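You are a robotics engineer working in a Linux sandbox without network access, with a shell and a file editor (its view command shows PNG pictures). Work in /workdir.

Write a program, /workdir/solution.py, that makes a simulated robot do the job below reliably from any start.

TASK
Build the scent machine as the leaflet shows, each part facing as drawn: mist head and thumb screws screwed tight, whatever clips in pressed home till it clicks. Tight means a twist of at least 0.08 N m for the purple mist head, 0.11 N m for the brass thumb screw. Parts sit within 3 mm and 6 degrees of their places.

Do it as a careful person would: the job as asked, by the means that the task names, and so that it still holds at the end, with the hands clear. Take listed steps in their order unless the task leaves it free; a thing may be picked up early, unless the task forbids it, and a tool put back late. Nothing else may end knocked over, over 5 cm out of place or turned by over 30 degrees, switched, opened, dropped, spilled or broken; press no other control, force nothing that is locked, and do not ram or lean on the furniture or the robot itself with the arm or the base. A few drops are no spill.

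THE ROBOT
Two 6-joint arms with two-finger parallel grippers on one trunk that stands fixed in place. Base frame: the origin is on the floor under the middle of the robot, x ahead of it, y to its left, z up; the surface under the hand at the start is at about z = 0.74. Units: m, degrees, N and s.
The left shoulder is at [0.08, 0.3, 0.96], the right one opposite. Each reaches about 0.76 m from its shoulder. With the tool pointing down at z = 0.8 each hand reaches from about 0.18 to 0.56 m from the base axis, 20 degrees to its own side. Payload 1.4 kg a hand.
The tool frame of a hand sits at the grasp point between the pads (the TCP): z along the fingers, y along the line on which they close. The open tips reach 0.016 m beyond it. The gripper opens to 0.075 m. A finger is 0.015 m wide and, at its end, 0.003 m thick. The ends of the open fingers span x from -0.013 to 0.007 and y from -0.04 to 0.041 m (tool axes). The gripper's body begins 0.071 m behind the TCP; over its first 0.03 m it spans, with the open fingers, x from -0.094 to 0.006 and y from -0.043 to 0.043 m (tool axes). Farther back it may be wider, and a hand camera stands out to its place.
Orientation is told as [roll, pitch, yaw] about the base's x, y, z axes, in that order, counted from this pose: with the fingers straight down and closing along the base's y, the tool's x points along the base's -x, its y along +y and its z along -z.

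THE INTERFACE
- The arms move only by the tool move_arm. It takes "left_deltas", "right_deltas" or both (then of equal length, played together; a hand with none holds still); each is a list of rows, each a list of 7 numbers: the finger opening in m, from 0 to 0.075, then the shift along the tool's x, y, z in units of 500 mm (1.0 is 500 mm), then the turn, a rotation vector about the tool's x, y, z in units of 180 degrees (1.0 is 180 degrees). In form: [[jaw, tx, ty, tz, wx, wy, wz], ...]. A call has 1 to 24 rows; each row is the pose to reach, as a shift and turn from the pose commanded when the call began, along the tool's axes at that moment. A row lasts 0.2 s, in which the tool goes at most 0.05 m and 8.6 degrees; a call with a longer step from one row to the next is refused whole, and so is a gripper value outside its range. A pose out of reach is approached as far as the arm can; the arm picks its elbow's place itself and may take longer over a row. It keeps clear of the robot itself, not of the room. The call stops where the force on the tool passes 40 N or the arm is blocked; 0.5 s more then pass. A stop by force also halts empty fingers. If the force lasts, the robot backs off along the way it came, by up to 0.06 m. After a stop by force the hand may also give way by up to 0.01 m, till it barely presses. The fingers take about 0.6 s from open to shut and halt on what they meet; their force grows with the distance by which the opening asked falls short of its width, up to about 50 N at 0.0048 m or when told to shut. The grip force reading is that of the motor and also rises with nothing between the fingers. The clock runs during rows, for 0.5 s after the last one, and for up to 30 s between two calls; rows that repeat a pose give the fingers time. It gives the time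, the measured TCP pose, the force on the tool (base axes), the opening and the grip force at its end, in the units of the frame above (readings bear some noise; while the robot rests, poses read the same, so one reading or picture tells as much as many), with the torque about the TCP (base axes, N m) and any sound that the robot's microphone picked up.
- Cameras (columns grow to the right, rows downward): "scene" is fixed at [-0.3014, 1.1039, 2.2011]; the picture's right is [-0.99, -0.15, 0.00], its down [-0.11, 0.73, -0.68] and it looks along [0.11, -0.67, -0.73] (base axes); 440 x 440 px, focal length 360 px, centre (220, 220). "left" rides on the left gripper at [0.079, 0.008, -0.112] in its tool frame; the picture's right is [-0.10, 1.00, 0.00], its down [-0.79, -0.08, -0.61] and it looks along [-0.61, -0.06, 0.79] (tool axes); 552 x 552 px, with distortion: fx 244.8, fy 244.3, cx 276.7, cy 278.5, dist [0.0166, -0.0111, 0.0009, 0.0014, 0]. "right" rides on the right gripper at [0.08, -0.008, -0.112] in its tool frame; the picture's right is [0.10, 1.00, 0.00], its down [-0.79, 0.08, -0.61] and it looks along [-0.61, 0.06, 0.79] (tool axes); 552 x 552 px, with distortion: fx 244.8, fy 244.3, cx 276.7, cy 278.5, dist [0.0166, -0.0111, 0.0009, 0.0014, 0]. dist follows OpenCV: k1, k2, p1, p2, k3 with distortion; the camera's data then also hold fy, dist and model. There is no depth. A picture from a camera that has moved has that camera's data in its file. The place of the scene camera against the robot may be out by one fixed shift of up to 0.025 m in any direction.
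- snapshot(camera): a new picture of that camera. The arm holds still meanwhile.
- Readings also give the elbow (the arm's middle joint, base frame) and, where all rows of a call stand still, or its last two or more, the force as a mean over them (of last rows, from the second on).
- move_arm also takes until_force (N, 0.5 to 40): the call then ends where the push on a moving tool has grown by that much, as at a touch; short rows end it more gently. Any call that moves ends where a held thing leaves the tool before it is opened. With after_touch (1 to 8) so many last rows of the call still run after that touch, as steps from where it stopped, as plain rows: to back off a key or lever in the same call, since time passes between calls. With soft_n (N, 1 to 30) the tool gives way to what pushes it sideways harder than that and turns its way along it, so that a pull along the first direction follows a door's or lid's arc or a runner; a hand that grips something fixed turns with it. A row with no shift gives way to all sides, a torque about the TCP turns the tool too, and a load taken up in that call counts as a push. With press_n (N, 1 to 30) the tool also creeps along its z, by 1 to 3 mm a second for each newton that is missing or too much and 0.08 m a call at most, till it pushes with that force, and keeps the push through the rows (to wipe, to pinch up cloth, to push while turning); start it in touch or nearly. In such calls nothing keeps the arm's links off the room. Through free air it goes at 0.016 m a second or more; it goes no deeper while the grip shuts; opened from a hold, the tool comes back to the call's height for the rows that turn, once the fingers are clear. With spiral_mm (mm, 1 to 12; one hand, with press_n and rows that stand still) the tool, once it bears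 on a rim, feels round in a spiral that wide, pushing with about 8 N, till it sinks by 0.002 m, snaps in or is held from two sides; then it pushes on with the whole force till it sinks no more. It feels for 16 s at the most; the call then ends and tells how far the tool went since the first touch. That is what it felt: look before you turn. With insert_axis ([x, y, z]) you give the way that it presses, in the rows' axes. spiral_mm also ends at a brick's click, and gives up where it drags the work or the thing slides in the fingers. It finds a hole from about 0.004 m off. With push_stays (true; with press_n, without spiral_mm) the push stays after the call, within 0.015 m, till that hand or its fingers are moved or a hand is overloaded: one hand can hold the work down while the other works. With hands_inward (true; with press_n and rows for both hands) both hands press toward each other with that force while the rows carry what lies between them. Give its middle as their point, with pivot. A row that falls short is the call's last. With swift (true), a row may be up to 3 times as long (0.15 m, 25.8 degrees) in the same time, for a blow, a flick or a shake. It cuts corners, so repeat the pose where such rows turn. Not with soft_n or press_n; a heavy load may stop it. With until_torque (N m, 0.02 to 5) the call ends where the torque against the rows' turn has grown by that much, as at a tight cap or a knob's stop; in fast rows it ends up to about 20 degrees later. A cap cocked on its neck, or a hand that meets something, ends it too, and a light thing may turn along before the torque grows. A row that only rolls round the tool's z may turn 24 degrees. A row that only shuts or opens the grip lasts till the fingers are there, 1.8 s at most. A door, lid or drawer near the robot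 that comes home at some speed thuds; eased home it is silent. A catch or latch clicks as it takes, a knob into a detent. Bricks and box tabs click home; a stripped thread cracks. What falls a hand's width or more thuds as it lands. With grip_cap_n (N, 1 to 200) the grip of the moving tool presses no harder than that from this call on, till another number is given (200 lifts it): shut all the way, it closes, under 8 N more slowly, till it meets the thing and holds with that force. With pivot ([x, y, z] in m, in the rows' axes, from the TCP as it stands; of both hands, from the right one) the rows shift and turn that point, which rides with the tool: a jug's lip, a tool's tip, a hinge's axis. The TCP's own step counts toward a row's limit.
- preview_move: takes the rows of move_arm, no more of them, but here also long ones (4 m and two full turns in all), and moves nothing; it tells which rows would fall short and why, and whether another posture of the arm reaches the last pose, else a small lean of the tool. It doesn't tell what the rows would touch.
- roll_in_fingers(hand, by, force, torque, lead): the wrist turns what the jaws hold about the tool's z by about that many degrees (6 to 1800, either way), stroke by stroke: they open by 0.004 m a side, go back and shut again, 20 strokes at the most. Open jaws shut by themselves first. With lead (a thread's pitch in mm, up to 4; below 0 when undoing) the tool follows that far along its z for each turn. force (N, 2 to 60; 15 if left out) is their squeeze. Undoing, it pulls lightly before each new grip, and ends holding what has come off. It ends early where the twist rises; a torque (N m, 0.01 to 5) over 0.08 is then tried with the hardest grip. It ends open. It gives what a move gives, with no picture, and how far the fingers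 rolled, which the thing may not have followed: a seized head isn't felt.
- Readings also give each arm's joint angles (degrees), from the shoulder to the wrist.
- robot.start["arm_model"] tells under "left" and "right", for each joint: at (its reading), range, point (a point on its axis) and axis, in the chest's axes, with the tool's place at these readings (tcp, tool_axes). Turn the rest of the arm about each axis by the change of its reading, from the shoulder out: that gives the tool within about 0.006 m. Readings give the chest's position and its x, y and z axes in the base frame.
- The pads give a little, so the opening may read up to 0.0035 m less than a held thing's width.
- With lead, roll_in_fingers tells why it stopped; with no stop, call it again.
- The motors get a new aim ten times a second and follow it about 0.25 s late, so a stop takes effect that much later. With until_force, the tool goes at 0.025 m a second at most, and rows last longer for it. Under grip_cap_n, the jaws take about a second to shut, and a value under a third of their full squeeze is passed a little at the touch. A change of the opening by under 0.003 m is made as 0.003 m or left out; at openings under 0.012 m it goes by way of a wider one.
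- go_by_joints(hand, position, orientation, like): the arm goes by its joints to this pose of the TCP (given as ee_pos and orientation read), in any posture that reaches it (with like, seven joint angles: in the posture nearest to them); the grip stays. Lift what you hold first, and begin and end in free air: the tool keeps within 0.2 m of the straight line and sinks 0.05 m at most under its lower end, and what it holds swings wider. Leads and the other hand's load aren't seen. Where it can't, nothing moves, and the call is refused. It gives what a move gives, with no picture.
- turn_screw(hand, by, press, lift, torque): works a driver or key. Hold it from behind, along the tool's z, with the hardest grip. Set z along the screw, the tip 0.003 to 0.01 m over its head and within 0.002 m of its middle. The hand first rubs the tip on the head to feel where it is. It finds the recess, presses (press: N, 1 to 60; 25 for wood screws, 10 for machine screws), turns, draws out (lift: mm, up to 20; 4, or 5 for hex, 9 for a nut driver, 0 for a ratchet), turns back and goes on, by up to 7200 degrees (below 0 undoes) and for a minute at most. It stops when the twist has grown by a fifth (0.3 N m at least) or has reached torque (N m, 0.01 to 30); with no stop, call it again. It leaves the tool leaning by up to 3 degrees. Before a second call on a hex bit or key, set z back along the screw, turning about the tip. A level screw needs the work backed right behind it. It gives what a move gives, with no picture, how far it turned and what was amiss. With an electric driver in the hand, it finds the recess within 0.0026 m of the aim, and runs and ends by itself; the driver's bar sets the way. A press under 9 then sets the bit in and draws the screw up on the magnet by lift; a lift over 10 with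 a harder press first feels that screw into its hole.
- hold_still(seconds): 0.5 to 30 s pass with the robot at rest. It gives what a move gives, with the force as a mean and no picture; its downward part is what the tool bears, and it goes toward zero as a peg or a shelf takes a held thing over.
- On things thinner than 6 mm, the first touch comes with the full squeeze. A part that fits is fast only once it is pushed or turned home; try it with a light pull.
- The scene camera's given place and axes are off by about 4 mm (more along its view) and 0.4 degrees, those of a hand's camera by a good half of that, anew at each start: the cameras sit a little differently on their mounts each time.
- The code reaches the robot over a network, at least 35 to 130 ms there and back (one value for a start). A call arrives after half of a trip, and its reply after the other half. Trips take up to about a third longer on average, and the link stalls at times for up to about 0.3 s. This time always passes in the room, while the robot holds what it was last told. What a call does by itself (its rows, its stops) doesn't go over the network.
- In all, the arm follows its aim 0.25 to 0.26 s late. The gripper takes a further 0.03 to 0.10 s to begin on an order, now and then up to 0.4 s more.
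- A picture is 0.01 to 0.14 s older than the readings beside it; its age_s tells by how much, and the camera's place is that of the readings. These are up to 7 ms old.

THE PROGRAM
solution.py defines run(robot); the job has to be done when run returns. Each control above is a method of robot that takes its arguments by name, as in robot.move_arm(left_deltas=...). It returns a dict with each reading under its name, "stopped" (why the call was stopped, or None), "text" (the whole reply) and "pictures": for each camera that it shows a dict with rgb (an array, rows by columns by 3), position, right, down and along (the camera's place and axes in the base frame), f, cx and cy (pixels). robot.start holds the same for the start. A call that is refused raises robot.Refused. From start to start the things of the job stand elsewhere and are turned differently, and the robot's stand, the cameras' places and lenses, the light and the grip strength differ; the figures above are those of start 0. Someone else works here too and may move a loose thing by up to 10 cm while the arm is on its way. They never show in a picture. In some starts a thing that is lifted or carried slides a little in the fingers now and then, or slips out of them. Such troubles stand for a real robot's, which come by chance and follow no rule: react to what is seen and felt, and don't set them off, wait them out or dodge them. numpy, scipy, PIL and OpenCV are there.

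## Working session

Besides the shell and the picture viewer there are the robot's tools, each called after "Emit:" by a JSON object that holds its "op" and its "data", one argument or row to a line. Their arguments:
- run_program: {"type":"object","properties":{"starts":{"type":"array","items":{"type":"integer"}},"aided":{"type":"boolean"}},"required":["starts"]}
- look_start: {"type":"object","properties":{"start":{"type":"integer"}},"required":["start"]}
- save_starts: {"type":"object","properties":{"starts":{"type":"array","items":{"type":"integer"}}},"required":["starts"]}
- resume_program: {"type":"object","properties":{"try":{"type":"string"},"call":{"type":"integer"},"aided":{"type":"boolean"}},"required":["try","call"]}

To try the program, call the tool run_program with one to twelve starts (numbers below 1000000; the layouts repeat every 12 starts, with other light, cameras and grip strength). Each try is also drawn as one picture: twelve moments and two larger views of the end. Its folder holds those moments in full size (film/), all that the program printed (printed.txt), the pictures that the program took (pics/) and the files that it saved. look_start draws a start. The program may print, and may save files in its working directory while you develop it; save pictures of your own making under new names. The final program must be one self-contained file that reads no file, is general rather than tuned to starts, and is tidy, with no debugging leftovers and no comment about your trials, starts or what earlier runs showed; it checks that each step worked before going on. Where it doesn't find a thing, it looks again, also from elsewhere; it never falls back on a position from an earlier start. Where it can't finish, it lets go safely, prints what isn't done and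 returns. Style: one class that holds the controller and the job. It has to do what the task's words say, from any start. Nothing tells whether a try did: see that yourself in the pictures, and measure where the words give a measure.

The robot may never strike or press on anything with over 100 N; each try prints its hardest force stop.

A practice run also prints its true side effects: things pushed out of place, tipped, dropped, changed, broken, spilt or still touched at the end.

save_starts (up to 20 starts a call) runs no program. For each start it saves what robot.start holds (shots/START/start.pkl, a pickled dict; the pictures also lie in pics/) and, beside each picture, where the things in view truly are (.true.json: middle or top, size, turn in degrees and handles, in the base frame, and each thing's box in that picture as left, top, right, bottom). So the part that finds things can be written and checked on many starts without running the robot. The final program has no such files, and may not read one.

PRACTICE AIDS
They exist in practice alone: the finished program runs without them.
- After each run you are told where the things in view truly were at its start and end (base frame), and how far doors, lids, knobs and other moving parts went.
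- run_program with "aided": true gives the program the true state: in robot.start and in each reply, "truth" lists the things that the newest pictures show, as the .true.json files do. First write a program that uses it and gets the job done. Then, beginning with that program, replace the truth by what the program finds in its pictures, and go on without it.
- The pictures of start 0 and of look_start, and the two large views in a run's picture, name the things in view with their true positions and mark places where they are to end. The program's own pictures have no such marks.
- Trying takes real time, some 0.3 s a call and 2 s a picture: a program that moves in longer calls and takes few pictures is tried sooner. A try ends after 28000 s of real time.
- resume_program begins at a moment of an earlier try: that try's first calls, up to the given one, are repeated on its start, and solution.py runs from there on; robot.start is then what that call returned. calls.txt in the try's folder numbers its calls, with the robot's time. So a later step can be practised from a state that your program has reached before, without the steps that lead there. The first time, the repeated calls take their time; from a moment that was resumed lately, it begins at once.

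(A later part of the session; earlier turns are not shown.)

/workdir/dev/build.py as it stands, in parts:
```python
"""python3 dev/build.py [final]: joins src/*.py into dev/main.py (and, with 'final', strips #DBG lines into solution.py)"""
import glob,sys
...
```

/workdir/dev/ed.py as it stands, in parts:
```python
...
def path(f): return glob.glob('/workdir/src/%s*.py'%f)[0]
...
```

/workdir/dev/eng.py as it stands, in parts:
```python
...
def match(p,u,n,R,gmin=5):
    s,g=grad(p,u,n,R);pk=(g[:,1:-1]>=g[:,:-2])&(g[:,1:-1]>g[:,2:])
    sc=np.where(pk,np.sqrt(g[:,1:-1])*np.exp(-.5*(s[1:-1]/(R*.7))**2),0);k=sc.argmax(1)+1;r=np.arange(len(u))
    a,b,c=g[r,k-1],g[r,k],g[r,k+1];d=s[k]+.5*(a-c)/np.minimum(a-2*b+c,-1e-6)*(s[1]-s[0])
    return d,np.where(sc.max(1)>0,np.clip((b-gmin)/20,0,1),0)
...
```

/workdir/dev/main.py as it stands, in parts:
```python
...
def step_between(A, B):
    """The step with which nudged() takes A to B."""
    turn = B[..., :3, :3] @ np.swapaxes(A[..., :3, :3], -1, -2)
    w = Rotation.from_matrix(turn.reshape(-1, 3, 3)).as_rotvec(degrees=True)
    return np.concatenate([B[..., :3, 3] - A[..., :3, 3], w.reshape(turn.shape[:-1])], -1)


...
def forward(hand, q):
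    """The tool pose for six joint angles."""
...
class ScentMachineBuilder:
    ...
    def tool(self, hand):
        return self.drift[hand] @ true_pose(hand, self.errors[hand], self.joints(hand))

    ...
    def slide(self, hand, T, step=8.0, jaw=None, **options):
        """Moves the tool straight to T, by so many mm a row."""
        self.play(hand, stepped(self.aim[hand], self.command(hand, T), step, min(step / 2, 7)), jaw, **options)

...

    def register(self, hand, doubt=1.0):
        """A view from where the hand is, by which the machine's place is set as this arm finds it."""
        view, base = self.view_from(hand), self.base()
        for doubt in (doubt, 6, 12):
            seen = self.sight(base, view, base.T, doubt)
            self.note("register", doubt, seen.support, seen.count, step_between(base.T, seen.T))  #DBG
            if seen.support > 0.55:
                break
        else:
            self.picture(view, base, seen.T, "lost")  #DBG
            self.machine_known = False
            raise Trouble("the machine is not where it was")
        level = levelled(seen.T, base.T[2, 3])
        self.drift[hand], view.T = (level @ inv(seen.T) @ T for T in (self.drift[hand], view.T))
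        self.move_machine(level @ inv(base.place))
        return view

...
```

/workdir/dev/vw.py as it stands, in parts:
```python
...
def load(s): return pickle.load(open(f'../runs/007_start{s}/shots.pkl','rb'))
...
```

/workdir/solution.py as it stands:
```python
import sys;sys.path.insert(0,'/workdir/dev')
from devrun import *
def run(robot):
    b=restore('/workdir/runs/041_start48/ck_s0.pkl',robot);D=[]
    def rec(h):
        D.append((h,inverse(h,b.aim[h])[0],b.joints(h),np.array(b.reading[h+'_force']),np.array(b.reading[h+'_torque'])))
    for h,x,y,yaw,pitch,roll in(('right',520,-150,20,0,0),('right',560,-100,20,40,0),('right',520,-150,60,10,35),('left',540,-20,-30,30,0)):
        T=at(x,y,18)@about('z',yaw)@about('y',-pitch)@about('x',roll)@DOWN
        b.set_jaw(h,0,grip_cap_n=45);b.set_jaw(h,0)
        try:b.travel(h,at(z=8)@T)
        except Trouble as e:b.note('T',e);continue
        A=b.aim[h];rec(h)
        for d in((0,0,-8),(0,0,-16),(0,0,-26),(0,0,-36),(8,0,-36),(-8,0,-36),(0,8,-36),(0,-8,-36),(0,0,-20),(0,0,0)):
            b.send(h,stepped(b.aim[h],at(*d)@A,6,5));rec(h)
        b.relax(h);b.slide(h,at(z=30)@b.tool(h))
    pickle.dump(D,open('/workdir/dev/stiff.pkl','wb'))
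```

View /workdir/runs/043_start48/film.png

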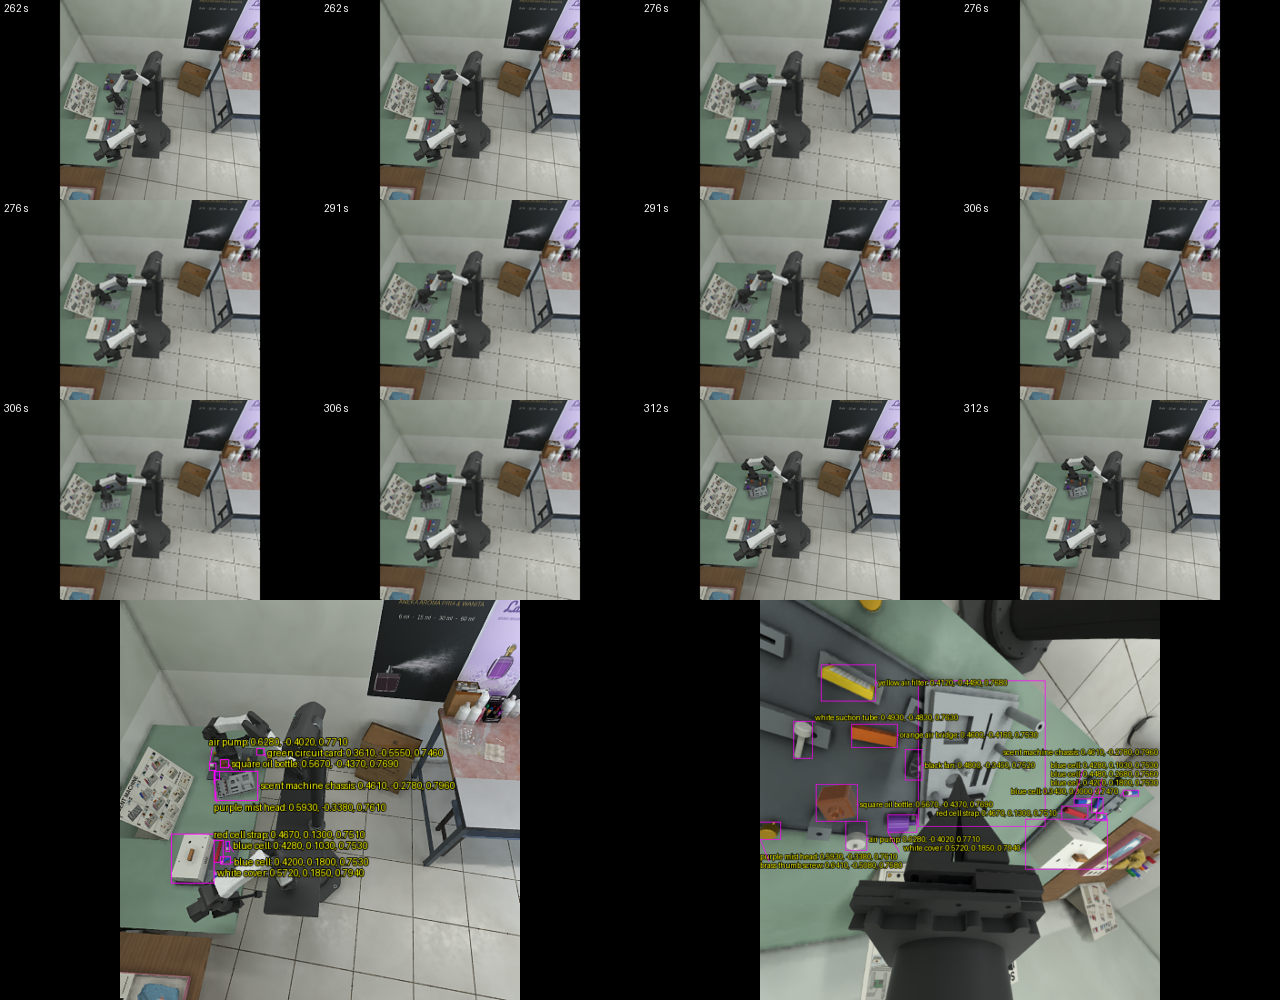

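```bash
cd /workdir; python3 - <<'EOF'
s=open('solution.py').read()
s=s.replace("    for h,x,y","    b.slide('right',at(z=70)@b.tool('right'))\n    for h,x,y")
open('solution.py','w').write(s)
EOF
```

```text
(no output)
```

Emit:
{"op": "resume_program", "data": {
  "try": "041_start48",
  "call": 125
}}

```text
start 48: the program ran to its end; ended at 312 s after 37 calls; force stops 1, the hardest at 40 N; side effects: none; picture: runs/044_start48/film.png
truly, at the start (base frame, m): scent machine chassis middle [0.51, -0.123, 0.784], turned 97.0 degrees; black fan middle [0.524, -0.286, 0.76], turned 25.0 degrees; yellow air filter middle [0.412, -0.449, 0.768], turned -90.0 degrees; air pump middle [0.628, -0.402, 0.771], turned -40.0 degrees; square oil bottle middle [0.567, -0.437, 0.769], turned 28.0 degrees; white suction tube middle [0.493, -0.483, 0.763], turned -118.0 degrees; white cover middle [0.572, 0.185, 0.794], turned -90.0 degrees; blue cell middle [0.343, 0.3, 0.747], turned -69.0 degrees; blue cell middle [0.42, 0.18, 0.753], turned 40.0 degrees; blue cell middle [0.448, 0.268, 0.756], turned -90.0 degrees; blue cell middle [0.428, 0.103, 0.753], turned 107.0 degrees; red cell strap middle [0.467, 0.13, 0.751], turned 0.0 degrees; green circuit card middle [0.361, -0.555, 0.746], turned -76.0 degrees; orange air bridge middle [0.46, -0.416, 0.753], turned 100.0 degrees; purple mist head middle [0.593, -0.338, 0.761], turned -168.0 degrees; brass thumb screw middle [0.641, -0.508, 0.758], turned 83.0 degrees
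truly, at the end (base frame, m): scent machine chassis middle [0.391, -0.109, 0.784], turned -91.0 degrees; black fan middle [0.524, -0.286, 0.76], turned 25.0 degrees; air pump middle [0.628, -0.402, 0.771], turned -40.0 degrees; square oil bottle middle [0.567, -0.437, 0.769], turned 28.0 degrees; white cover middle [0.572, 0.185, 0.794], turned -90.0 degrees; blue cell middle [0.343, 0.3, 0.747], turned -69.0 degrees; blue cell middle [0.42, 0.18, 0.753], turned 40.0 degrees; blue cell middle [0.448, 0.268, 0.756], turned -90.0 degrees; blue cell middle [0.428, 0.103, 0.753], turned 107.0 degrees; red cell strap middle [0.467, 0.13, 0.751], turned 0.0 degrees; purple mist head middle [0.593, -0.338, 0.761], turned -168.0 degrees; silver nozzle middle [0.405, 0.333, 0.749], turned 165.0 degrees; black timer wheel middle [0.34, 0.176, 0.747], turned 90.0 degrees; scent machine leaflet middle [0.794, -0.136, 0.873], turned -84.0 degrees; machine fittings board middle [0.512, -0.449, 0.763], turned -90.0 degrees; machine parts board middle [0.503, 0.185, 0.745], turned -90.0 degrees
```

```bash
cd /workdir; cat runs/044_start48/log.txt | cut -c1-160; cat > dev/stiff.py <<'EOF'
import sys;sys.path.insert(0,'/workdir/dev')
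from devrun import *
D=pickle.load(open('/workdir/dev/stiff.pkl','rb'))
def jac(h,q):
    T=forward(h,q);J=step_between(T,forward(h,q+.01*np.eye(6))).T/.01
    J[:3]*=180/np.pi/1000   # m/rad
    return J
X=[];Y=[]
for h,qc,q,F,M in D:
    tau=-jac(h,q).T@np.r_[F,M];X.append(qc-q);Y.append(tau)
    print(h[0],qc-q,tau,F)
X=np.array(X);Y=np.array(Y)
for j in range(6):
    k=(X[:,j]@Y[:,j])/(X[:,j]@X[:,j]);print(j,'Nm/deg %.3f  Nm/rad %.1f'%(k,k*57.3),'res',np.std(Y[:,j]-k*X[:,j]),np.polyfit(X[:,j],Y[:,j],1))
EOF
python3 dev/stiff.py
```

```text
#126 t264 move_arm r {'right_deltas': 9} F[-2.9, -2.0, -1.0] w26.4 g0 
#127 t265 move_arm r {'right_deltas': 2, 'grip_cap_n': 45} F[-0.4, -0.1, -1.2] w0.0 g34 
#128 t266 move_arm r {'right_deltas': 2} F[-1.2, 0.7, -0.1] w0.0 g34 
#129 t271 move_arm r {'right_deltas': 20} F[-5.4, -1.0, -0.3] w0.0 g34 
#130 t272 move_arm r {'right_deltas': 2} F[7.3, 1.8, -1.5] w0.0 g34 
#131 t273 move_arm r {'right_deltas': 2} F[-0.9, -0.2, 2.9] w0.0 g35 
#132 t274 move_arm r {'right_deltas': 2} F[-4.6, -1.1, 6.4] w0.0 g34 
#133 t275 move_arm r {'right_deltas': 2} F[-0.8, -0.2, 8.6] w0.0 g34 
#134 t276 move_arm r {'right_deltas': 2} F[-3.9, -0.9, 5.6] w0.0 g35 
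#135 t277 move_arm r {'right_deltas': 3} F[-0.3, 0.2, 11.4] w0.0 g34 
#136 t278 move_arm r {'right_deltas': 2} F[-2.9, -2.4, 6.3] w0.0 g35 
#137 t279 move_arm r {'right_deltas': 3} F[2.5, 1.9, 7.7] w0.0 g34 
#138 t280 move_arm r {'right_deltas': 3} F[-1.6, -0.9, 3.6] w0.0 g34 
#139 t282 move_arm r {'right_deltas': 4} F[6.6, 2.7, -1.6] w0.0 g34 
#140 t282 go_by_joints r {} F[7.6, 2.0, -1.4] w0.0 g34 
#141 t284 move_arm r {'right_deltas': 4} F[-0.4, 0.2, -0.3] w0.0 g34 
#142 t285 move_arm r {'right_deltas': 2, 'grip_cap_n': 45} F[0.8, -0.1, -0.6] w0.0 g34 
#143 t286 move_arm r {'right_deltas': 2} F[-0.2, 0.8, 0.1] w0.0 g35 
#144 t289 move_arm r {'right_deltas': 13} F[0.1, 0.5, 0.5] w0.0 g34 
#145 t290 move_arm r {'right_deltas': 2} F[0.1, -0.1, 0.3] w0.0 g35 
#146 t291 move_arm r {'right_deltas': 2} F[-3.2, -0.8, 3.7] w0.0 g34 
#147 t292 move_arm r {'right_deltas': 2} F[-7.6, -3.7, 11.3] w0.0 g35 
#148 t293 move_arm r {'right_deltas': 2} F[-13.1, -5.1, 17.0] w0.0 g35 
#149 t294 move_arm r {'right_deltas': 2} F[-14.1, -4.3, 17.0] w0.0 g34 
#150 t295 move_arm r {'right_deltas': 3} F[-6.5, -3.2, 12.9] w0.0 g34 
#151 t296 move_arm r {'right_deltas': 2} F[-14.0, -6.5, 14.4] w0.0 g34 
#152 t297 move_arm r {'right_deltas': 3} F[-8.1, -2.3, 14.9] w0.0 g34 
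#153 t298 move_arm r {'right_deltas': 3} F[-5.5, -1.5, 5.4] w0.0 g34 
#154 t299 move_arm r {'right_deltas': 4} F[0.3, -0.4, -1.1] w0.0 g34 
#155 t300 go_by_joints r {} F[0.3, -0.6, -0.6] w0.0 g34 
#156 t302 move_arm r {'right_deltas': 4} F[-0.6, -0.5, -0.3] w0.0 g34 
#157 t302 move_arm r {'right_deltas': 2, 'grip_cap_n': 45} F[-0.3, -0.7, -0.4] w0.0 g35 
#158 t303 move_arm r {'right_deltas': 2} F[0.1, -0.2, -1.0] w0.0 g34 
#159 t308 move_arm r {'right_deltas': 20} F[5.8, 0.3, -0.8] w0.0 g0 stops so far: 1, the hardest at 40 N | stopped in row 19 (right hand): the force on the tool
  T the right hand did not get through its move (stopped in row 19 (right hand): the force on the tool passed its limit at 40 N (the readings are from after the
#160 t309 move_arm l {'left_deltas': 2, 'grip_cap_n': 45} F[-0.9, -0.7, 0.0] w0.0 g38 stops so far: 1, the hardest at 40 N
#161 t310 move_arm l {'left_deltas': 2} F[0.1, 0.2, 0.3] w0.0 g39 stops so far: 1, the hardest at 40 N
#162 t312 move_arm r {'right_deltas': 21} F[-1.0, 0.8, -0.2] w0.0 g0 right hand out of reach, approached as far as the arm can: row 7 (row 7: joint 4 at its end
  T the right hand did not get through its move (None)
r [ 0.15  1.33 -3.38  1.1   0.32  0.12] [-0.26 -1.22 -1.55 -1.3   0.15 -0.07] [-5.4 -1.  -0.3]
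r [-0.11  0.33 -0.15  0.08  0.29  0.06] [ 0.18  0.75  1.63  1.8  -0.04  0.07] [ 7.3  1.8 -1.5]
r [ 0.01  1.09 -0.52 -0.22  0.3   0.08] [-0.05  1.17  0.37 -0.33  0.04  0.01] [-0.9 -0.2  2.9]
r [ 0.    1.72  0.35 -1.82  0.29  0.07] [-0.15  1.98  0.03 -1.42  0.06 -0.02] [-4.6 -1.1  6.4]
r [-0.11  2.34  1.33 -3.52  0.28  0.06] [-0.06  3.79  1.53 -0.59  0.02  0.03] [-0.8 -0.2  8.6]
r [-0.15  1.52  0.22 -5.69  0.24 -0.1 ] [-0.14  1.66  0.05 -1.31 -0.   -0.02] [-3.9 -0.9  5.6]
r [ 0.08  3.76  1.57 -0.28  0.27  0.34] [-0.24  5.24  2.38 -0.45  0.14  0.07] [-0.3  0.2 11.4]
r [ 0.51  0.76  3.79 -5.9  -0.01  0.57] [ 0.66  2.13  0.32 -1.19 -0.15  0.07] [-2.9 -2.4  6.3]
r [-0.79  1.96  2.2  -3.78  0.03 -0.81] [-0.49  4.03  2.27  0.24  0.15 -0.08] [2.5 1.9 7.7]
r [-0.21  1.1   0.4  -1.23 -0.   -0.14] [ 0.18  1.31  0.27 -0.58 -0.05  0.01] [-1.6 -0.9  3.6]
r [-0.07 -0.52  0.55 -0.16  0.07 -0.  ] [-0.26  0.63  1.51  1.75  0.14 -0.06] [ 6.6  2.7 -1.6]
r [ 0.19  1.16 -0.65  0.05  0.28  0.12] [-0.22  0.26  0.21  0.07  0.06 -0.02] [0.1 0.5 0.5]
r [ 0.11  0.61 -0.46 -0.39  0.23  0.06] [ 0.09  0.14  0.09  0.02 -0.02 -0.02] [ 0.1 -0.1  0.3]
r [ 0.09  1.17 -0.44 -0.56  0.22  0.05] [-0.25  1.13 -0.17 -0.35  0.13 -0.01] [-3.2 -0.8  3.7]
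r [ 0.05  2.53 -0.38 -1.98  0.1   0.02] [ 0.37  3.96  0.25 -0.55 -0.08  0.05] [-7.6 -3.7 11.3]
r [ 0.16  3.99 -0.51 -3.32  0.26  0.1 ] [ 0.07  5.73 -0.09 -1.05  0.04 -0.01] [-13.1  -5.1  17. ]
r [-0.03  4.49 -0.5  -5.62  0.08 -0.12] [-0.43  5.6  -0.33 -1.38  0.13 -0.08] [-14.1  -4.3  17. ]
r [ 0.27  3.32  0.46 -2.52 -0.04  0.35] [ 0.32  4.97  1.14 -0.09 -0.08  0.06] [-6.5 -3.2 12.9]
r [ 0.34  4.16 -0.59 -4.01 -0.97  0.56] [ 0.55  4.13 -1.4  -1.7  -0.21  0.09] [-14.   -6.5  14.4]
r [-0.48  3.67  0.21 -3.51 -0.13 -0.4 ] [-0.31  5.69  1.26 -0.22  0.09 -0.06] [-8.1 -2.3 14.9]
r [ 0.11  1.74 -0.31 -1.27  0.2   0.14] [-0.3   1.53 -0.53 -0.64  0.11 -0.01] [-5.5 -1.5  5.4]
r [ 0.15 -0.56 -0.35  0.57  0.28  0.25] [ 0.24 -0.49 -0.25 -0.06 -0.09  0.04] [ 0.3 -0.4 -1.1]
0 Nm/deg 0.688  Nm/rad 39.4 res 0.24406462667287912 [ 0.69 -0.03]
1 Nm/deg 1.303  Nm/rad 74.7 res 0.9855236735749201 [ 1.31 -0.02]
2 Nm/deg 0.515  Nm/rad 29.5 res 0.784852180095647 [0.49 0.35]
3 Nm/deg 0.211  Nm/rad 12.1 res 0.7631010927192777 [ 0.21 -0.01]
4 Nm/deg 0.193  Nm/rad 11.1 res 0.08726357022696227 [0.19 0.  ]
5 Nm/deg 0.125  Nm/rad 7.1 res 0.03520874203280941 [ 0.13 -0.01]
```

```bash
cd /workdir; cat dev/st.py; python3 dev/st.py 041 | cut -c1-260 | head -80; cat src/b_shapes.py
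```

```text
"""st.py run [regex] : per start, the lines that matter"""
import sys,glob,re
pat=sys.argv[2] if len(sys.argv)>2 else 'TROUBLE|EXC|Error|File|CHECKPOINT end'
for d in sorted(glob.glob('/workdir/runs/%s_*'%sys.argv[1])):
    try:L=[l.rstrip() for l in open(d+'/log.txt')]
    except OSError:continue
    done=[l.split()[1] for l in L if l.startswith('  DONE')];print('==',d.split('/')[-1],'done',done[:1],done[-1:]);n='';step=''
    for l in L:
        m=re.match(r'#(\d+)|  snap #(\d+)',l)
        if m:n=m.group(1) or m.group(2)
        if l.startswith('  STEP'):step=l.split()[1]
        if re.search(pat,l):print(' s%s #%s'%(step,n),re.sub(r' +',' ',re.sub(r"'?(left|right)_deltas'?: ",'n',l).replace("'",'').replace('move_arm ',''))[:230])
== 041_start48 done [] []
 s0 #168  TROUBLE the cell cannot be put in as it is held
 s0 #220  TROUBLE the cell does not sit in its place
 s0 #242  TROUBLE the fingers shut to 0 mm on the cell
 s0 #265  TROUBLE the fingers shut to 0 mm on the cell
 s0 #288  TROUBLE the fingers shut to 0 mm on the cell
 s0 #310  TROUBLE the fingers shut to 0 mm on the cell
 s0 #332  TROUBLE the fingers shut to 0 mm on the cell
 s0 #354  TROUBLE the fingers shut to 5 mm on the cell
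 s0 #376  TROUBLE the fingers shut to 21 mm on the cell
 s0 #396  TROUBLE the fingers shut to 22 mm on the cell
 s0 #396  EXC Traceback (most recent call last):
 s0 #396  File "/workdir/dev/devrun.py", line 51, in go
 s0 #396  File "/workdir/dev/devrun.py", line 47, in complete
 s0 #396  File "/workdir/dev/main.py", line 2231, in complete
== 041_start49 done ['0'] ['3']
 s2 #323  TROUBLE the cell does not sit in its place
 s4 #523  TROUBLE the left hand did not get through its move (None)
 s4 #530  TROUBLE the left hand did not get through its move (None)
 s4 #534  TROUBLE the left hand did not get through its move (None)
 s4 #538  TROUBLE the left hand did not get through its move (None)
 s4 #542  TROUBLE the left hand did not get through its move (None)
 s4 #546  TROUBLE the left hand did not get through its move (None)
 s4 #550  TROUBLE the left hand did not get through its move (None)
 s4 #554  TROUBLE the left hand did not get through its move (None)
 s4 #743  TROUBLE the card does not go in
 s4 #892  TROUBLE the left hand did not get through its move (None)
 s4 #892  EXC Traceback (most recent call last):
 s4 #892  File "/workdir/dev/devrun.py", line 51, in go
 s4 #892  File "/workdir/dev/devrun.py", line 47, in complete
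 s4 #892  File "/workdir/dev/main.py", line 2231, in complete
== 041_start50 done ['0'] ['9']
 s #131  TROUBLE the left hand did not get through its move (None)
 s4 #413  TROUBLE the card cannot be put in as it is held
 s4 #594  TROUBLE the card does not go in
 s9 #870  TROUBLE the pump cannot be put in as it is held
 s9 #886  TROUBLE the pump is not where it was
 s10 #938  TROUBLE there is no way to take the tube
 s10 #942  TROUBLE there is no way to take the tube
 s10 #946  TROUBLE there is no way to take the tube
 s10 #950  TROUBLE there is no way to take the tube
 s10 #954  TROUBLE there is no way to take the tube
 s10 #958  TROUBLE there is no way to take the tube
 s10 #962  TROUBLE there is no way to take the tube
 s10 #966  TROUBLE there is no way to take the tube
 s10 #970  TROUBLE there is no way to take the tube
 s10 #974  TROUBLE there is no way to take the tube
 s10 #974  EXC Traceback (most recent call last):
 s10 #974  File "/workdir/dev/devrun.py", line 51, in go
 s10 #974  File "/workdir/dev/devrun.py", line 47, in complete
 s10 #974  File "/workdir/dev/main.py", line 2231, in complete
== 041_start51 done ['0'] ['17']
 s1 #251  TROUBLE the cell cannot be put in as it is held
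 s1 #300  TROUBLE the cell does not sit in its place
 s3 #457  TROUBLE the cell cannot be put in as it is held
 s4 #553  TROUBLE the card cannot be put in as it is held
 s4 #683  TROUBLE the card does not go in
 s4 #704  TROUBLE the fingers shut to 0 mm on the card
 s4 #720  TROUBLE the card has to be taken in another way
 s4 #793  TROUBLE the card cannot be put in as it is held
 s4 #893  TROUBLE the card is not in the fingers as it should be
 s4 #1035  TROUBLE the card does not go in
 s8 #1302  TROUBLE the machine is not where it was
 s13 #1743  TROUBLE the cover does not go in
 s13 #1866  TROUBLE the cover does not go in
 s13 #2007  TROUBLE the cover does not go in
 s17 #2542  CHECKPOINT end call 2542 clock 4537 real 3958 cpu 243
== 041_start52 done ['0'] ['6']
 s4 #486  TROUBLE the card does not go in
 s7 #744  TROUBLE the fan is not where it was
 s7 #798  TROUBLE the fingers shut to 7 mm on the fan
 s7 #812  TROUBLE the fingers shut to 0 mm on the fan
 s7 #923  TROUBLE the fan is not where it was
 s7 #931  TROUBLE there is no way to take the fan
 s7 #935  TROUBLE there is no way to take the fan
 s7 #939  TROUBLE there is no way to take the fan
 s7 #943  TROUBLE there is no way to take the fan
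 s7 #947  TROUBLE there is no way to take the fan
 s7 #951  TROUBLE there is no way to take the fan
 s7 #951  EXC Traceback (most recent call last):
# ---------------------------------------------------------------- the kit and the gripper

DECK, TRAY_FLOOR = 16.0, 6.0
SCREW_POSTS = (-34, 48), (96, -48)


def chassis_pieces():
    pieces = [box(230, 135, 0, 3, "grey"), box(217, 122, 3, DECK, "grey"),
              pocket(patch(37, 37, DECK, "grey", 68, 25), 13), pocket(disc(28, DECK, "grey", -12, 18), 13),
              pocket(patch(41, 13, DECK, "grey", -8, -22), 13), pocket(patch(41, 9, DECK, "grey", -8, -46), 13),
              pocket(patch(51, 3.4, DECK, None, 66, -20), 8),
              cylinder(12, DECK, 73, "grey", 45, -47), cylinder(6, 73, 88, "grey", 45, -47),
              cylinder(12, DECK, 46, "grey", 22, 18), cylinder(6, 46, 53.3, "grey", 22, 18)]
    for x, y in SCREW_POSTS:
        pieces += [cylinder(13, DECK, 76, "grey", x, y), disc(5.3, 76, None, x, y)]
    for s in (-1, 1):
        pieces += [box(2.8, 97.5, DECK, 28.5, "black", -75 + 27.4 * s),
                   pocket(cylinder(8.5, DECK, 29.5, "black", -75, 53.5 * s), 8),
                   pocket(cylinder(6, 29.5, 37.6, "black", -75, 53.5 * s), 16)]
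        pieces += [box(5.7, width, DECK, 23.3, "black", -75 + 19 * s, y)
                   for y, width in ((-47.4, 2.7), (-25.5, 9.8), (0, 9.8), (25.5, 9.8), (47.4, 2.7))]
    return pieces


def tray_pieces(fittings):
    pieces = [box(260, 280, 0, 6, "grey")]
    for s in (-1, 1):
        pieces += [box(260, 3.5, 6, 10, "grey", 0, 138.25 * s), box(3.5, 273, 6, 10, "grey", 128.25 * s)]
    if not fittings:
        return pieces + [box(66, 122, 6, 11, "grey", -83, -70)] + [
            pocket(patch(52.4, 10.3, 11, "grey", -83, y), 2) for y in (-115, -85, -55, -25)]
    for x, length, width, top, slot in ((-85, 56, 26, 18, (41.5, 13.5)), (0, 56, 22, 18, (41.5, 9.5)),
                                        (85, 64, 18, 17, (51.5, 3.9))):
        pieces += [box(length, width, 6, top, "grey", x, -100), pocket(patch(*slot, top, None, x, -100), 10)]
    return pieces + [box(80, 24, 6, 20, "grey", 50, -30), disc(6, 20, None, 24, -30), disc(6, 20, None, 76, -30),
                     box(26, 26, 6, 46, "grey", 0, 100), disc(7, 46, None, 0, 100)]


def cover_pieces():
    holes = [(6.3, x, y) for x, y in SCREW_POSTS] + [(8, 45, -47), (12.8, 68, 25)]
    return [box(224, 129, 0, 77, "white"), box(59, 14.7, 77, 96, "wood", -2, -5)] + [
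        disc(d, 77, None, x, y) for d, x, y in holes]


UPRIGHT = about("x", 90)  # stands flat pieces on edge, their upper faces toward -y
SHAPES = {
    "parts tray": solid(tray_pieces(False), 3),
    "fittings tray": solid(tray_pieces(True), 3),
    "chassis": solid(chassis_pieces(), 2),
    "cover": solid(cover_pieces(), 2),
    "leaflet": solid([prism(rectangle(-210, 210, -96.5, -93, 0), rectangle(-210, 210, 38, 41.5, 265), "white")], 4),
    "strap": solid([box(16, 120, -5, 5, "red")] + [cylinder(6.4, -5.1, 5.1, None, 0, y) for y in (-53.5, 53.5)]),
    "cell": solid(placed(about("y", 90), [cylinder(14.5, -25, 9, "blue"), cylinder(14.5, 9, 24.2, "white")])),
    "mist head": solid([cylinder(29.6, -23.7, 11.7, "purple"), cylinder(9.6, 11.7, 23.7, "purple"),
                        cylinder(19, -23.8, -23, None)]),
    "card": solid(placed(UPRIGHT, [box(50, 38, -1.2, 1.2, "green"), box(16, 12, 1.2, 6.8, "black", -10, 2),
                                   box(10, 10, 1.2, 6.8, "black", 12, 6)]
                         + [box(2.7, 7.5, -1.3, 1.3, "gold", x, -15) for x in range(-20, 21, 5)])),
    "bridge": solid([box(50, 14, -7, 7, "orange")] + [cylinder(7, -7.1, -6.3, None, x) for x in (-17, 17)]),
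    "bottle": solid([box(35, 35, -22.5, 12.5, "brown"), cylinder(17.5, 12.5, 23, "brown"), disc(8.5, 23, "brown")]),
    "filter": solid([box(40, 8, -20, 20, "yellow"), box(33, 8.2, -16.5, 16.5, "white")]),
    "screw": solid([cylinder(4.8, -12, 1, "brass"), cylinder(20, 1, 12, "brass")]),
    "fan": solid(placed(UPRIGHT, [box(40, 40, -6, 6, "black"), cylinder(14, -6.1, 6.1, "grey")])),
    "wheel": solid([cylinder(22, -7, 7, "black")]),
    "pump": solid([cylinder(27, -25, 0, "grey"), cylinder(27, 0, 17, "white"), cylinder(6, 17, 25, "white")]),
    "tube": solid([cylinder(5.6, -23.5, 15, "white"), cylinder(14, 15, 23.5, "white")]),
    "nozzle": solid([cylinder(22, -9.5, 1.5, None), cylinder(22, 1.5, 9.5, "white", top=10), disc(5, 9.5, "black")]),
}
# The ways in which each part can rest square on a flat top, the usual one first.
RESTING = {kind: about("x", [0, 90]) for kind in ("bottle", "pump", "nozzle", "filter", "fan", "wheel")} | {
    "strap": about("y", [0, 90]), "cell": about("y", [0, 90, 270]), "card": about("x", [90, 270, 0]),
    "bridge": about("x", [0]), "mist head": about("x", [90, 0, 180]), "screw": about("x", [0, 90, 180]),
    "tube": about("x", [0, 90, 180])}
COVER_TO_TRAY = at(y=-69)  # the kit comes with the cover on the back half of the parts tray
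LANDMARKS = ("chassis", "parts tray", "fittings tray")
HEAVY = "chassis", "cover"

# Sections through a finger, from the tip back: z, the span in x, and the span in y beyond half the opening.
FINGER = [(16, -4.5, 6.1, 0, 2.7), (5.6, -15.7, 5.7, 0.25, 5), (-8.4, -27.9, 4.9, 0.9, 8),
          (-28.4, -46.4, 5.2, 2.4, 16), (-50.4, -77.2, 4.9, 3.5, 25.4), (-58, -98, 5, 3.5, 28), (-72, -98, 5, 0, 28)]


def finger_pieces(jaw, sections=len(FINGER)):
    pieces = []
    for s in (-1, 1):
        rings = np.array([rectangle(x0, x1, *sorted((s * (jaw / 2 + y0), s * (jaw / 2 + y1))), z)
                          for z, x0, x1, y0, y1 in FINGER[:sections]])
        pieces += [prism(rings[0] - [0, 0, 0.9], rings[0], None)]
        pieces += [prism(back, front, None, rims=False) for front, back in zip(rings, rings[1:])]
    return pieces


HAND_BODY = [box(102, 88, -104, -70, None, -44), cylinder(70, -205, -104, None, -44),
             box(80, 30, -150, -122, None, 30), *placed(at(79, 0, -112) @ about("y", -37.7), [box(26, 44, -26, 2, None)])]
ONE_FINGER, BODY = solid(finger_pieces(0)[len(FINGER):], 20), solid(HAND_BODY, 20)
JAW_OPEN = 75.0
```

```bash
cd /workdir; python3 dev/st.py 041 'plan card|TRUE\(ch\) card|lift|spiral|snap"|heard' | grep -E '^==|^ s4 ' | cut -c1-210 | sed -n '1,200p' | awk '/^==/{print;n=0;next} /start52/{ } {n++; if(n<=34)print}' | sed -n '36,150p'
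```

```text
 s4 #687  lift [-0.05 1.77 13.33]
== 041_start50 done ['0'] ['9']
 s4 #381  plan card 7.08 right left 38.00 [-15.5 11. -0. ] tilts 3.83 90.00 [inf, 14.2, inf, 13.1, 7.7, 7.1]
 s4 #430  plan card 9.48 bold left right 50.00 [ 0. 10.57 15.39] tilts 10.02 80.00 [inf, 13.7, inf, 20.7, 9.5]
 s4 #487  TRUE(ch) card [ 79.76 -20.61 38. ] yaw -2 tilt 9.0
 s4 #488  lift [ 1.4 0.14 14.19]
 s4 #489  lift [ 1.4 0.14 14.19]
 s4 #490 #490 t851 r {n6, press_n: 6, spiral_mm: 5} F[-2.5, -0.8, 10.1] w1.5 g54 the right went: [0.0016, 0.0019, 0.0005]
 s4 #490  lift [ 3.32 0.78 14. ]
 s4 #491  lift [ 3.41 0.08 15.5 ]
 s4 #516  TRUE(ch) card [ 80.75 -20.68 35. ] yaw -2 tilt 2.0
 s4 #517  lift [ 0.38 0.42 12.97]
 s4 #518  lift [ 0.35 0.62 12.96]
 s4 #519 #519 t893 r {n6, press_n: 6, spiral_mm: 5} F[-4.2, -1.1, 7.7] w1.5 g54 the right went: [0.0017, 0.0009, -0.0004]
 s4 #519  lift [ 3.54 -0.71 12.84]
 s4 #520  lift [ 3.17 0.05 13.68]
 s4 #540  TRUE(ch) card [ 79.83 -19.62 35. ] yaw -2 tilt 2.0
 s4 #541  lift [ 2.29 0.36 12.98]
 s4 #542  lift [ 2.16 0.57 12.87]
 s4 #543 #543 t929 r {n6, press_n: 6, spiral_mm: 5} F[-4.8, -1.9, 6.0] w1.5 g54 the right went: [0.0016, 0.0015, 0.0007]
 s4 #543  lift [ 3.64 2.12 13.03]
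 s4 #544  lift [ 3.43 2.47 14.26]
 s4 #564  TRUE(ch) card [ 81.12 -25.17 35. ] yaw -3 tilt 2.0
 s4 #565  lift [-2.59 0.17 12.58]
 s4 #566  lift [-2.59 0.27 12.48]
 s4 #567 #567 t965 r {n6, press_n: 6, spiral_mm: 5} F[-0.9, 0.5, 9.3] w1.5 g54 the right went: [0.0038, 0.0025, 0.0001]
 s4 #567  lift [ 2.31 1.24 12.56]
 s4 #568  lift [ 1.35 2.45 14.09]
 s4 #588  TRUE(ch) card [ 78.13 -24.9 38. ] yaw -3 tilt 8.0
 s4 #589  lift [-1.85 -0.28 13.8 ]
 s4 #590  lift [-1.86 -0.15 13.83]
 s4 #591 #591 t1002 r {n6, press_n: 6, spiral_mm: 5} F[-0.5, 0.4, 8.0] w1.5 g54 the right went: [0.0016, -0.0002, 0.0002]
 s4 #591  lift [ 0.64 -2.19 14.67]
 s4 #592  lift [ 0.16 -1.64 15.67]
 s4 #616  plan card 13.12 bold right left 38.00 [ 3.73 12.54 -0. ] tilts 25.34 90.00 [inf, inf, inf, 17.9, 13.1]
 s4 #653  TRUE(ch) card [ 66.09 -24.85 38. ] yaw -1 tilt 0.0
== 041_start51 done ['0'] ['17']
 s4 #518  plan card 10.79 bold right left 38.00 [10.27 12.54 -0. ] tilts 5.51 90.00 [inf, inf, inf, 13.6, 10.8]
 s4 #568  plan card 6.43 left right 50.00 [ 0. 13. -6.5] tilts 5.69 90.00 [inf, 13.8, inf, inf, 6.4]
 s4 #610  TRUE(ch) card [ 64.59 -24.13 38. ] yaw 0 tilt 1.0
 s4 #611  lift [2.26 0.61 9.2 ]
 s4 #612  lift [2.26 0.61 9.1 ]
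 s4 #613 #613 t1064 r {n6, press_n: 6, spiral_mm: 5} F[-3.1, 0.4, 11.6] w49.0 g41 the right went: [0.0026, 0.0012, -0.0002]
 s4 #613  lift [4.77 1.22 8.65]
 s4 #614  lift [4.05 1.52 9.25]
 s4 #625  TRUE(ch) card [ 65.61 -23.15 38. ] yaw -1 tilt 1.0
 s4 #626  lift [0.95 0.3 9.01]
 s4 #627  lift [1.09 0.31 8.95]
 s4 #628 #628 t1094 r {n6, press_n: 6, spiral_mm: 5} F[-1.3, -0.3, 6.5] w49.0 g41 the right went: [0.0021, 0.0013, -0.0001]
 s4 #628  lift [3.68 0.39 8.86]
 s4 #629  lift [ 4.03 -0.16 9.4 ]
 s4 #646  TRUE(ch) card [ 67.64 -21.18 39. ] yaw 0 tilt 1.0
 s4 #647  lift [4.71 1.12 9.37]
 s4 #648  lift [4.76 0.91 9.31]
 s4 #649 #649 t1130 r {n6, press_n: 6, spiral_mm: 5} F[-3.4, -1.6, 7.8] w49.0 g42 the right went: [0.001, 0.0009, -0.0002]
 s4 #649  lift [5.91 2.31 9.12]
 s4 #650  lift [6.42 1.45 9.51]
 s4 #663  TRUE(ch) card [ 66.62 -22.17 38. ] yaw 0 tilt 1.0
 s4 #664  lift [ 1.63 -0.3 9.19]
 s4 #665  lift [ 1.74 -0.51 9.19]
 s4 #666 #666 t1162 r {n6, press_n: 6, spiral_mm: 5} F[-3.3, -1.6, 7.2] w49.0 g41 the right went: [0.0015, 0.0028, 0.0]
 s4 #666  lift [2.82 3.07 9.35]
 s4 #667  lift [3.22 2.29 9.82]
 s4 #677  TRUE(ch) card [ 67.62 -22.18 37. ] yaw 0 tilt 2.0
 s4 #678  lift [2.66 0.55 9.56]
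 s4 #679  lift [2.81 0.45 9.61]
 s4 #680 #680 t1192 r {n6, press_n: 6, spiral_mm: 5} F[-3.6, -0.6, 8.5] w49.0 g41 the right went: [0.0017, 0.001, -0.0003]
 s4 #680  lift [4.55 0.84 9.06]
 s4 #681  lift [2.87 0.42 9.77]
 s4 #697  plan card 10.88 bold right left 50.00 [ 0. 11. -6.5] tilts 4.39 90.00 [inf, inf, inf, 13.5, 10.9]
 s4 #712  plan card 14.20 bold right None 38.00 [-23.39 5.92 -0. ] tilts 34.98 90.00 [inf, inf, inf, 14.2, 15.8]
```

```bash
cd /workdir; cat > dev/ins.py <<'EOF'
"""ins.py run [kinds]: each insertion attempt in one line"""
import sys,glob,re
K=sys.argv[2].split(',') if len(sys.argv)>2 else None
out=[]
for d in sorted(glob.glob('/workdir/runs/%s_*'%sys.argv[1])):
    L=[l.rstrip() for l in open(d+'/log.txt')];cur=None;n=0;kind=''
    for i,l in enumerate(L):
        m=re.match(r'#(\d+)',l)
        if m:n=m.group(1)
        if l.startswith('  STEP'):kind=l.split(None,2)[2];cur=None
        if l.startswith('  TRUE(ch)') and 'settled' in ''.join(L[i-5:i]) and 'is_in' not in ''.join(L[i-4:i]):
            if cur is None or cur['n']!=n:cur=dict(n=n,t=[],ev=[],k=kind,d=d[-2:]);out.append(cur)
            cur['t'].append(re.sub(r' +',' ',l.split(kind)[-1]))
        elif cur is not None:
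            if l.startswith('  lift'):cur['ev'].append('%.1f,%.1f,%.1f'%tuple(map(float,re.findall(r'-?\d+\.?\d*',l))))
            if 'spiral' in l:cur['ev'].append('SP')
            if 'heard' in l:cur['ev'].append('CLICK')
            if l.startswith('  is_in') or l.startswith('  TROUBLE') or l.startswith('  register'):cur=None
for c in sorted(out,key=lambda c:c['k']):
    if not K or c['k'] in K:print(c['d'],c['k'],'#'+c['n'],c['t'][-1],'|',' '.join(c['ev']))
EOF
python3 dev/ins.py 041 strap,filter,fan,bottle,pump,tube,bridge,'mist head',screw,wheel,nozzle | cut -c1-200
```

```text
50 bottle #828  [68.45 25.13 44. ] yaw 1 tilt 2.0 | 3.4,2.9,11.6 3.5,3.1,11.3 SP 5.8,1.2,11.1 6.0,1.2,12.1
50 bottle #844  [68.45 25.13 45. ] yaw 2 tilt 2.0 | -0.0,0.8,2.3
51 bottle #1343  [64.43 23.88 48. ] yaw -180 tilt 3.0 | 3.9,0.7,6.9 4.1,0.7,6.5 SP 5.4,0.9,7.1 5.3,-0.5,7.5
51 bottle #1355  [63.44 24.9 48. ] yaw 179 tilt 3.0 | 1.6,0.4,6.3 1.4,1.5,6.4 SP 3.3,0.4,6.3 4.1,-1.4,6.8
51 bottle #1375  [63.48 26.9 51. ] yaw 179 tilt 3.0 | 3.0,2.4,6.3 3.1,2.8,6.0 SP 3.5,-1.7,4.6 2.4,-0.4,5.8
51 bottle #1391  [63.46 25.9 47. ] yaw -180 tilt 3.0 | 2.3,0.2,7.4 2.3,0.6,7.1 SP 3.8,-3.5,5.7 2.6,-1.6,6.5
51 bottle #1412  [65.44 24.86 49. ] yaw 179 tilt 3.0 | 0.9,-1.2,5.6 0.8,-1.4,5.2 SP 0.3,-2.8,-4.8
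51 bridge #1531  [ 6.31 17.89 65. ] yaw -180 tilt 0.0 | 0.7,0.3,-0.9 CLICK
50 fan #782  [ -3.91 -21.74 43. ] yaw -1 tilt 1.0 | 0.2,0.8,7.6 0.3,0.9,7.4 SP -1.4,5.6,-2.5
51 fan #1232  [-13.36 -20.77 42. ] yaw 12 tilt 89.0 | 1.6,-3.9,8.7 3.6,-3.6,8.3 SP 2.7,-7.1,8.7 3.3,-4.7,11.0
51 fan #1249  [-12.36 -20.79 42. ] yaw -29 tilt 90.0 | 2.5,-2.5,8.3 2.6,-2.5,7.7 SP 5.2,-2.1,7.4 4.5,-2.2,10.1
51 fan #1270  [-10.38 -21.82 42. ] yaw -32 tilt 90.0 | 2.1,-1.5,8.0 1.2,-2.3,6.8 SP -0.2,-3.5,-2.2
50 filter #737  [ -8.08 -46.47 42. ] yaw 179 tilt 1.0 | -0.0,0.5,-2.0
51 filter #1171  [ -8.8 -45.85 40. ] yaw 179 tilt 1.0 | 0.4,0.5,-1.6
52 filter #640  [ -3.78 -44.94 42. ] yaw 179 tilt 1.0 | 2.7,3.2,8.2 2.9,3.3,7.8 SP 6.0,-0.3,8.2 6.3,0.9,9.9
52 filter #652  [ -4.8 -45.92 42. ] yaw 178 tilt 1.0 | 0.8,1.9,9.9 0.9,2.0,9.4 SP 3.2,-0.7,9.1 3.2,1.1,10.7
52 filter #670  [ -4.8 -45.92 42. ] yaw 178 tilt 1.0 | 0.4,0.5,8.7 0.3,0.7,8.3 SP 3.5,-2.8,8.8 2.8,-0.4,11.0
52 filter #680  [ -3.8 -45.94 42. ] yaw 178 tilt 1.0 | 0.6,-0.4,9.3 0.8,-0.2,8.9 SP 3.0,-2.1,8.9 3.0,-0.1,10.4
52 filter #702  [ -5.82 -46.91 42. ] yaw 179 tilt 2.0 | -0.8,1.2,7.4 -1.0,2.5,-3.5
51 mist head #1567  [69.44 24.79 89. ] yaw 2 tilt 2.0 | 0.0,0.1,4.0
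51 nozzle #2530  [ 68.43 23.81 101. ] yaw -159 tilt 2.0 | 1.6,-0.1,5.7 1.3,0.6,4.8 SP 1.2,3.8,2.8 CLICK
50 pump #919  [-9.65 15.9 48. ] yaw 131 tilt 2.0 | 0.7,0.6,8.4 0.4,3.4,3.0 SP 3.7,0.8,-3.9
51 pump #1456  [-12.75 14.22 47. ] yaw 147 tilt 2.0 | 4.1,0.7,-0.6
51 screw #2172  [-34.17 47.6 99. ] yaw 61 tilt 2.0 | 0.8,0.7,2.9
51 screw #2333  [-34.16 48.6 79. ] yaw 43 tilt 0.0 | 1.4,0.4,3.0
50 strap #691  [-75.24 0.56 43. ] yaw -1 tilt 5.0 | -0.2,0.1,6.6 -0.3,0.2,4.9 SP 0.5,0.2,2.3 CLICK
51 strap #1133  [-74.02 -0.71 47. ] yaw -180 tilt 4.0 | 0.6,1.0,7.7 -0.2,-0.1,7.0 SP CLICK 1.9,2.2,1.6
52 strap #584  [-74.01 0.29 45. ] yaw -180 tilt 10.0 | -0.4,-0.2,10.2 -0.3,-0.2,10.0 SP -0.9,-1.8,9.6 -0.9,-0.4,11.1
52 strap #598  [-73.01 0.27 47. ] yaw -180 tilt 2.0 | 0.4,-1.0,8.3 0.8,-0.6,8.1 SP -0.8,0.0,3.2 CLICK
51 tube #1492  [68.41 22.81 79. ] yaw -108 tilt 1.0 | 0.3,-0.0,9.5 0.5,-0.3,9.3 SP 1.8,-1.7,9.5
51 wheel #2500  [ 45.19 -46.8 96. ] yaw -74 tilt 4.0 | -0.1,0.3,6.5 0.4,0.3,1.0 CLICK
```

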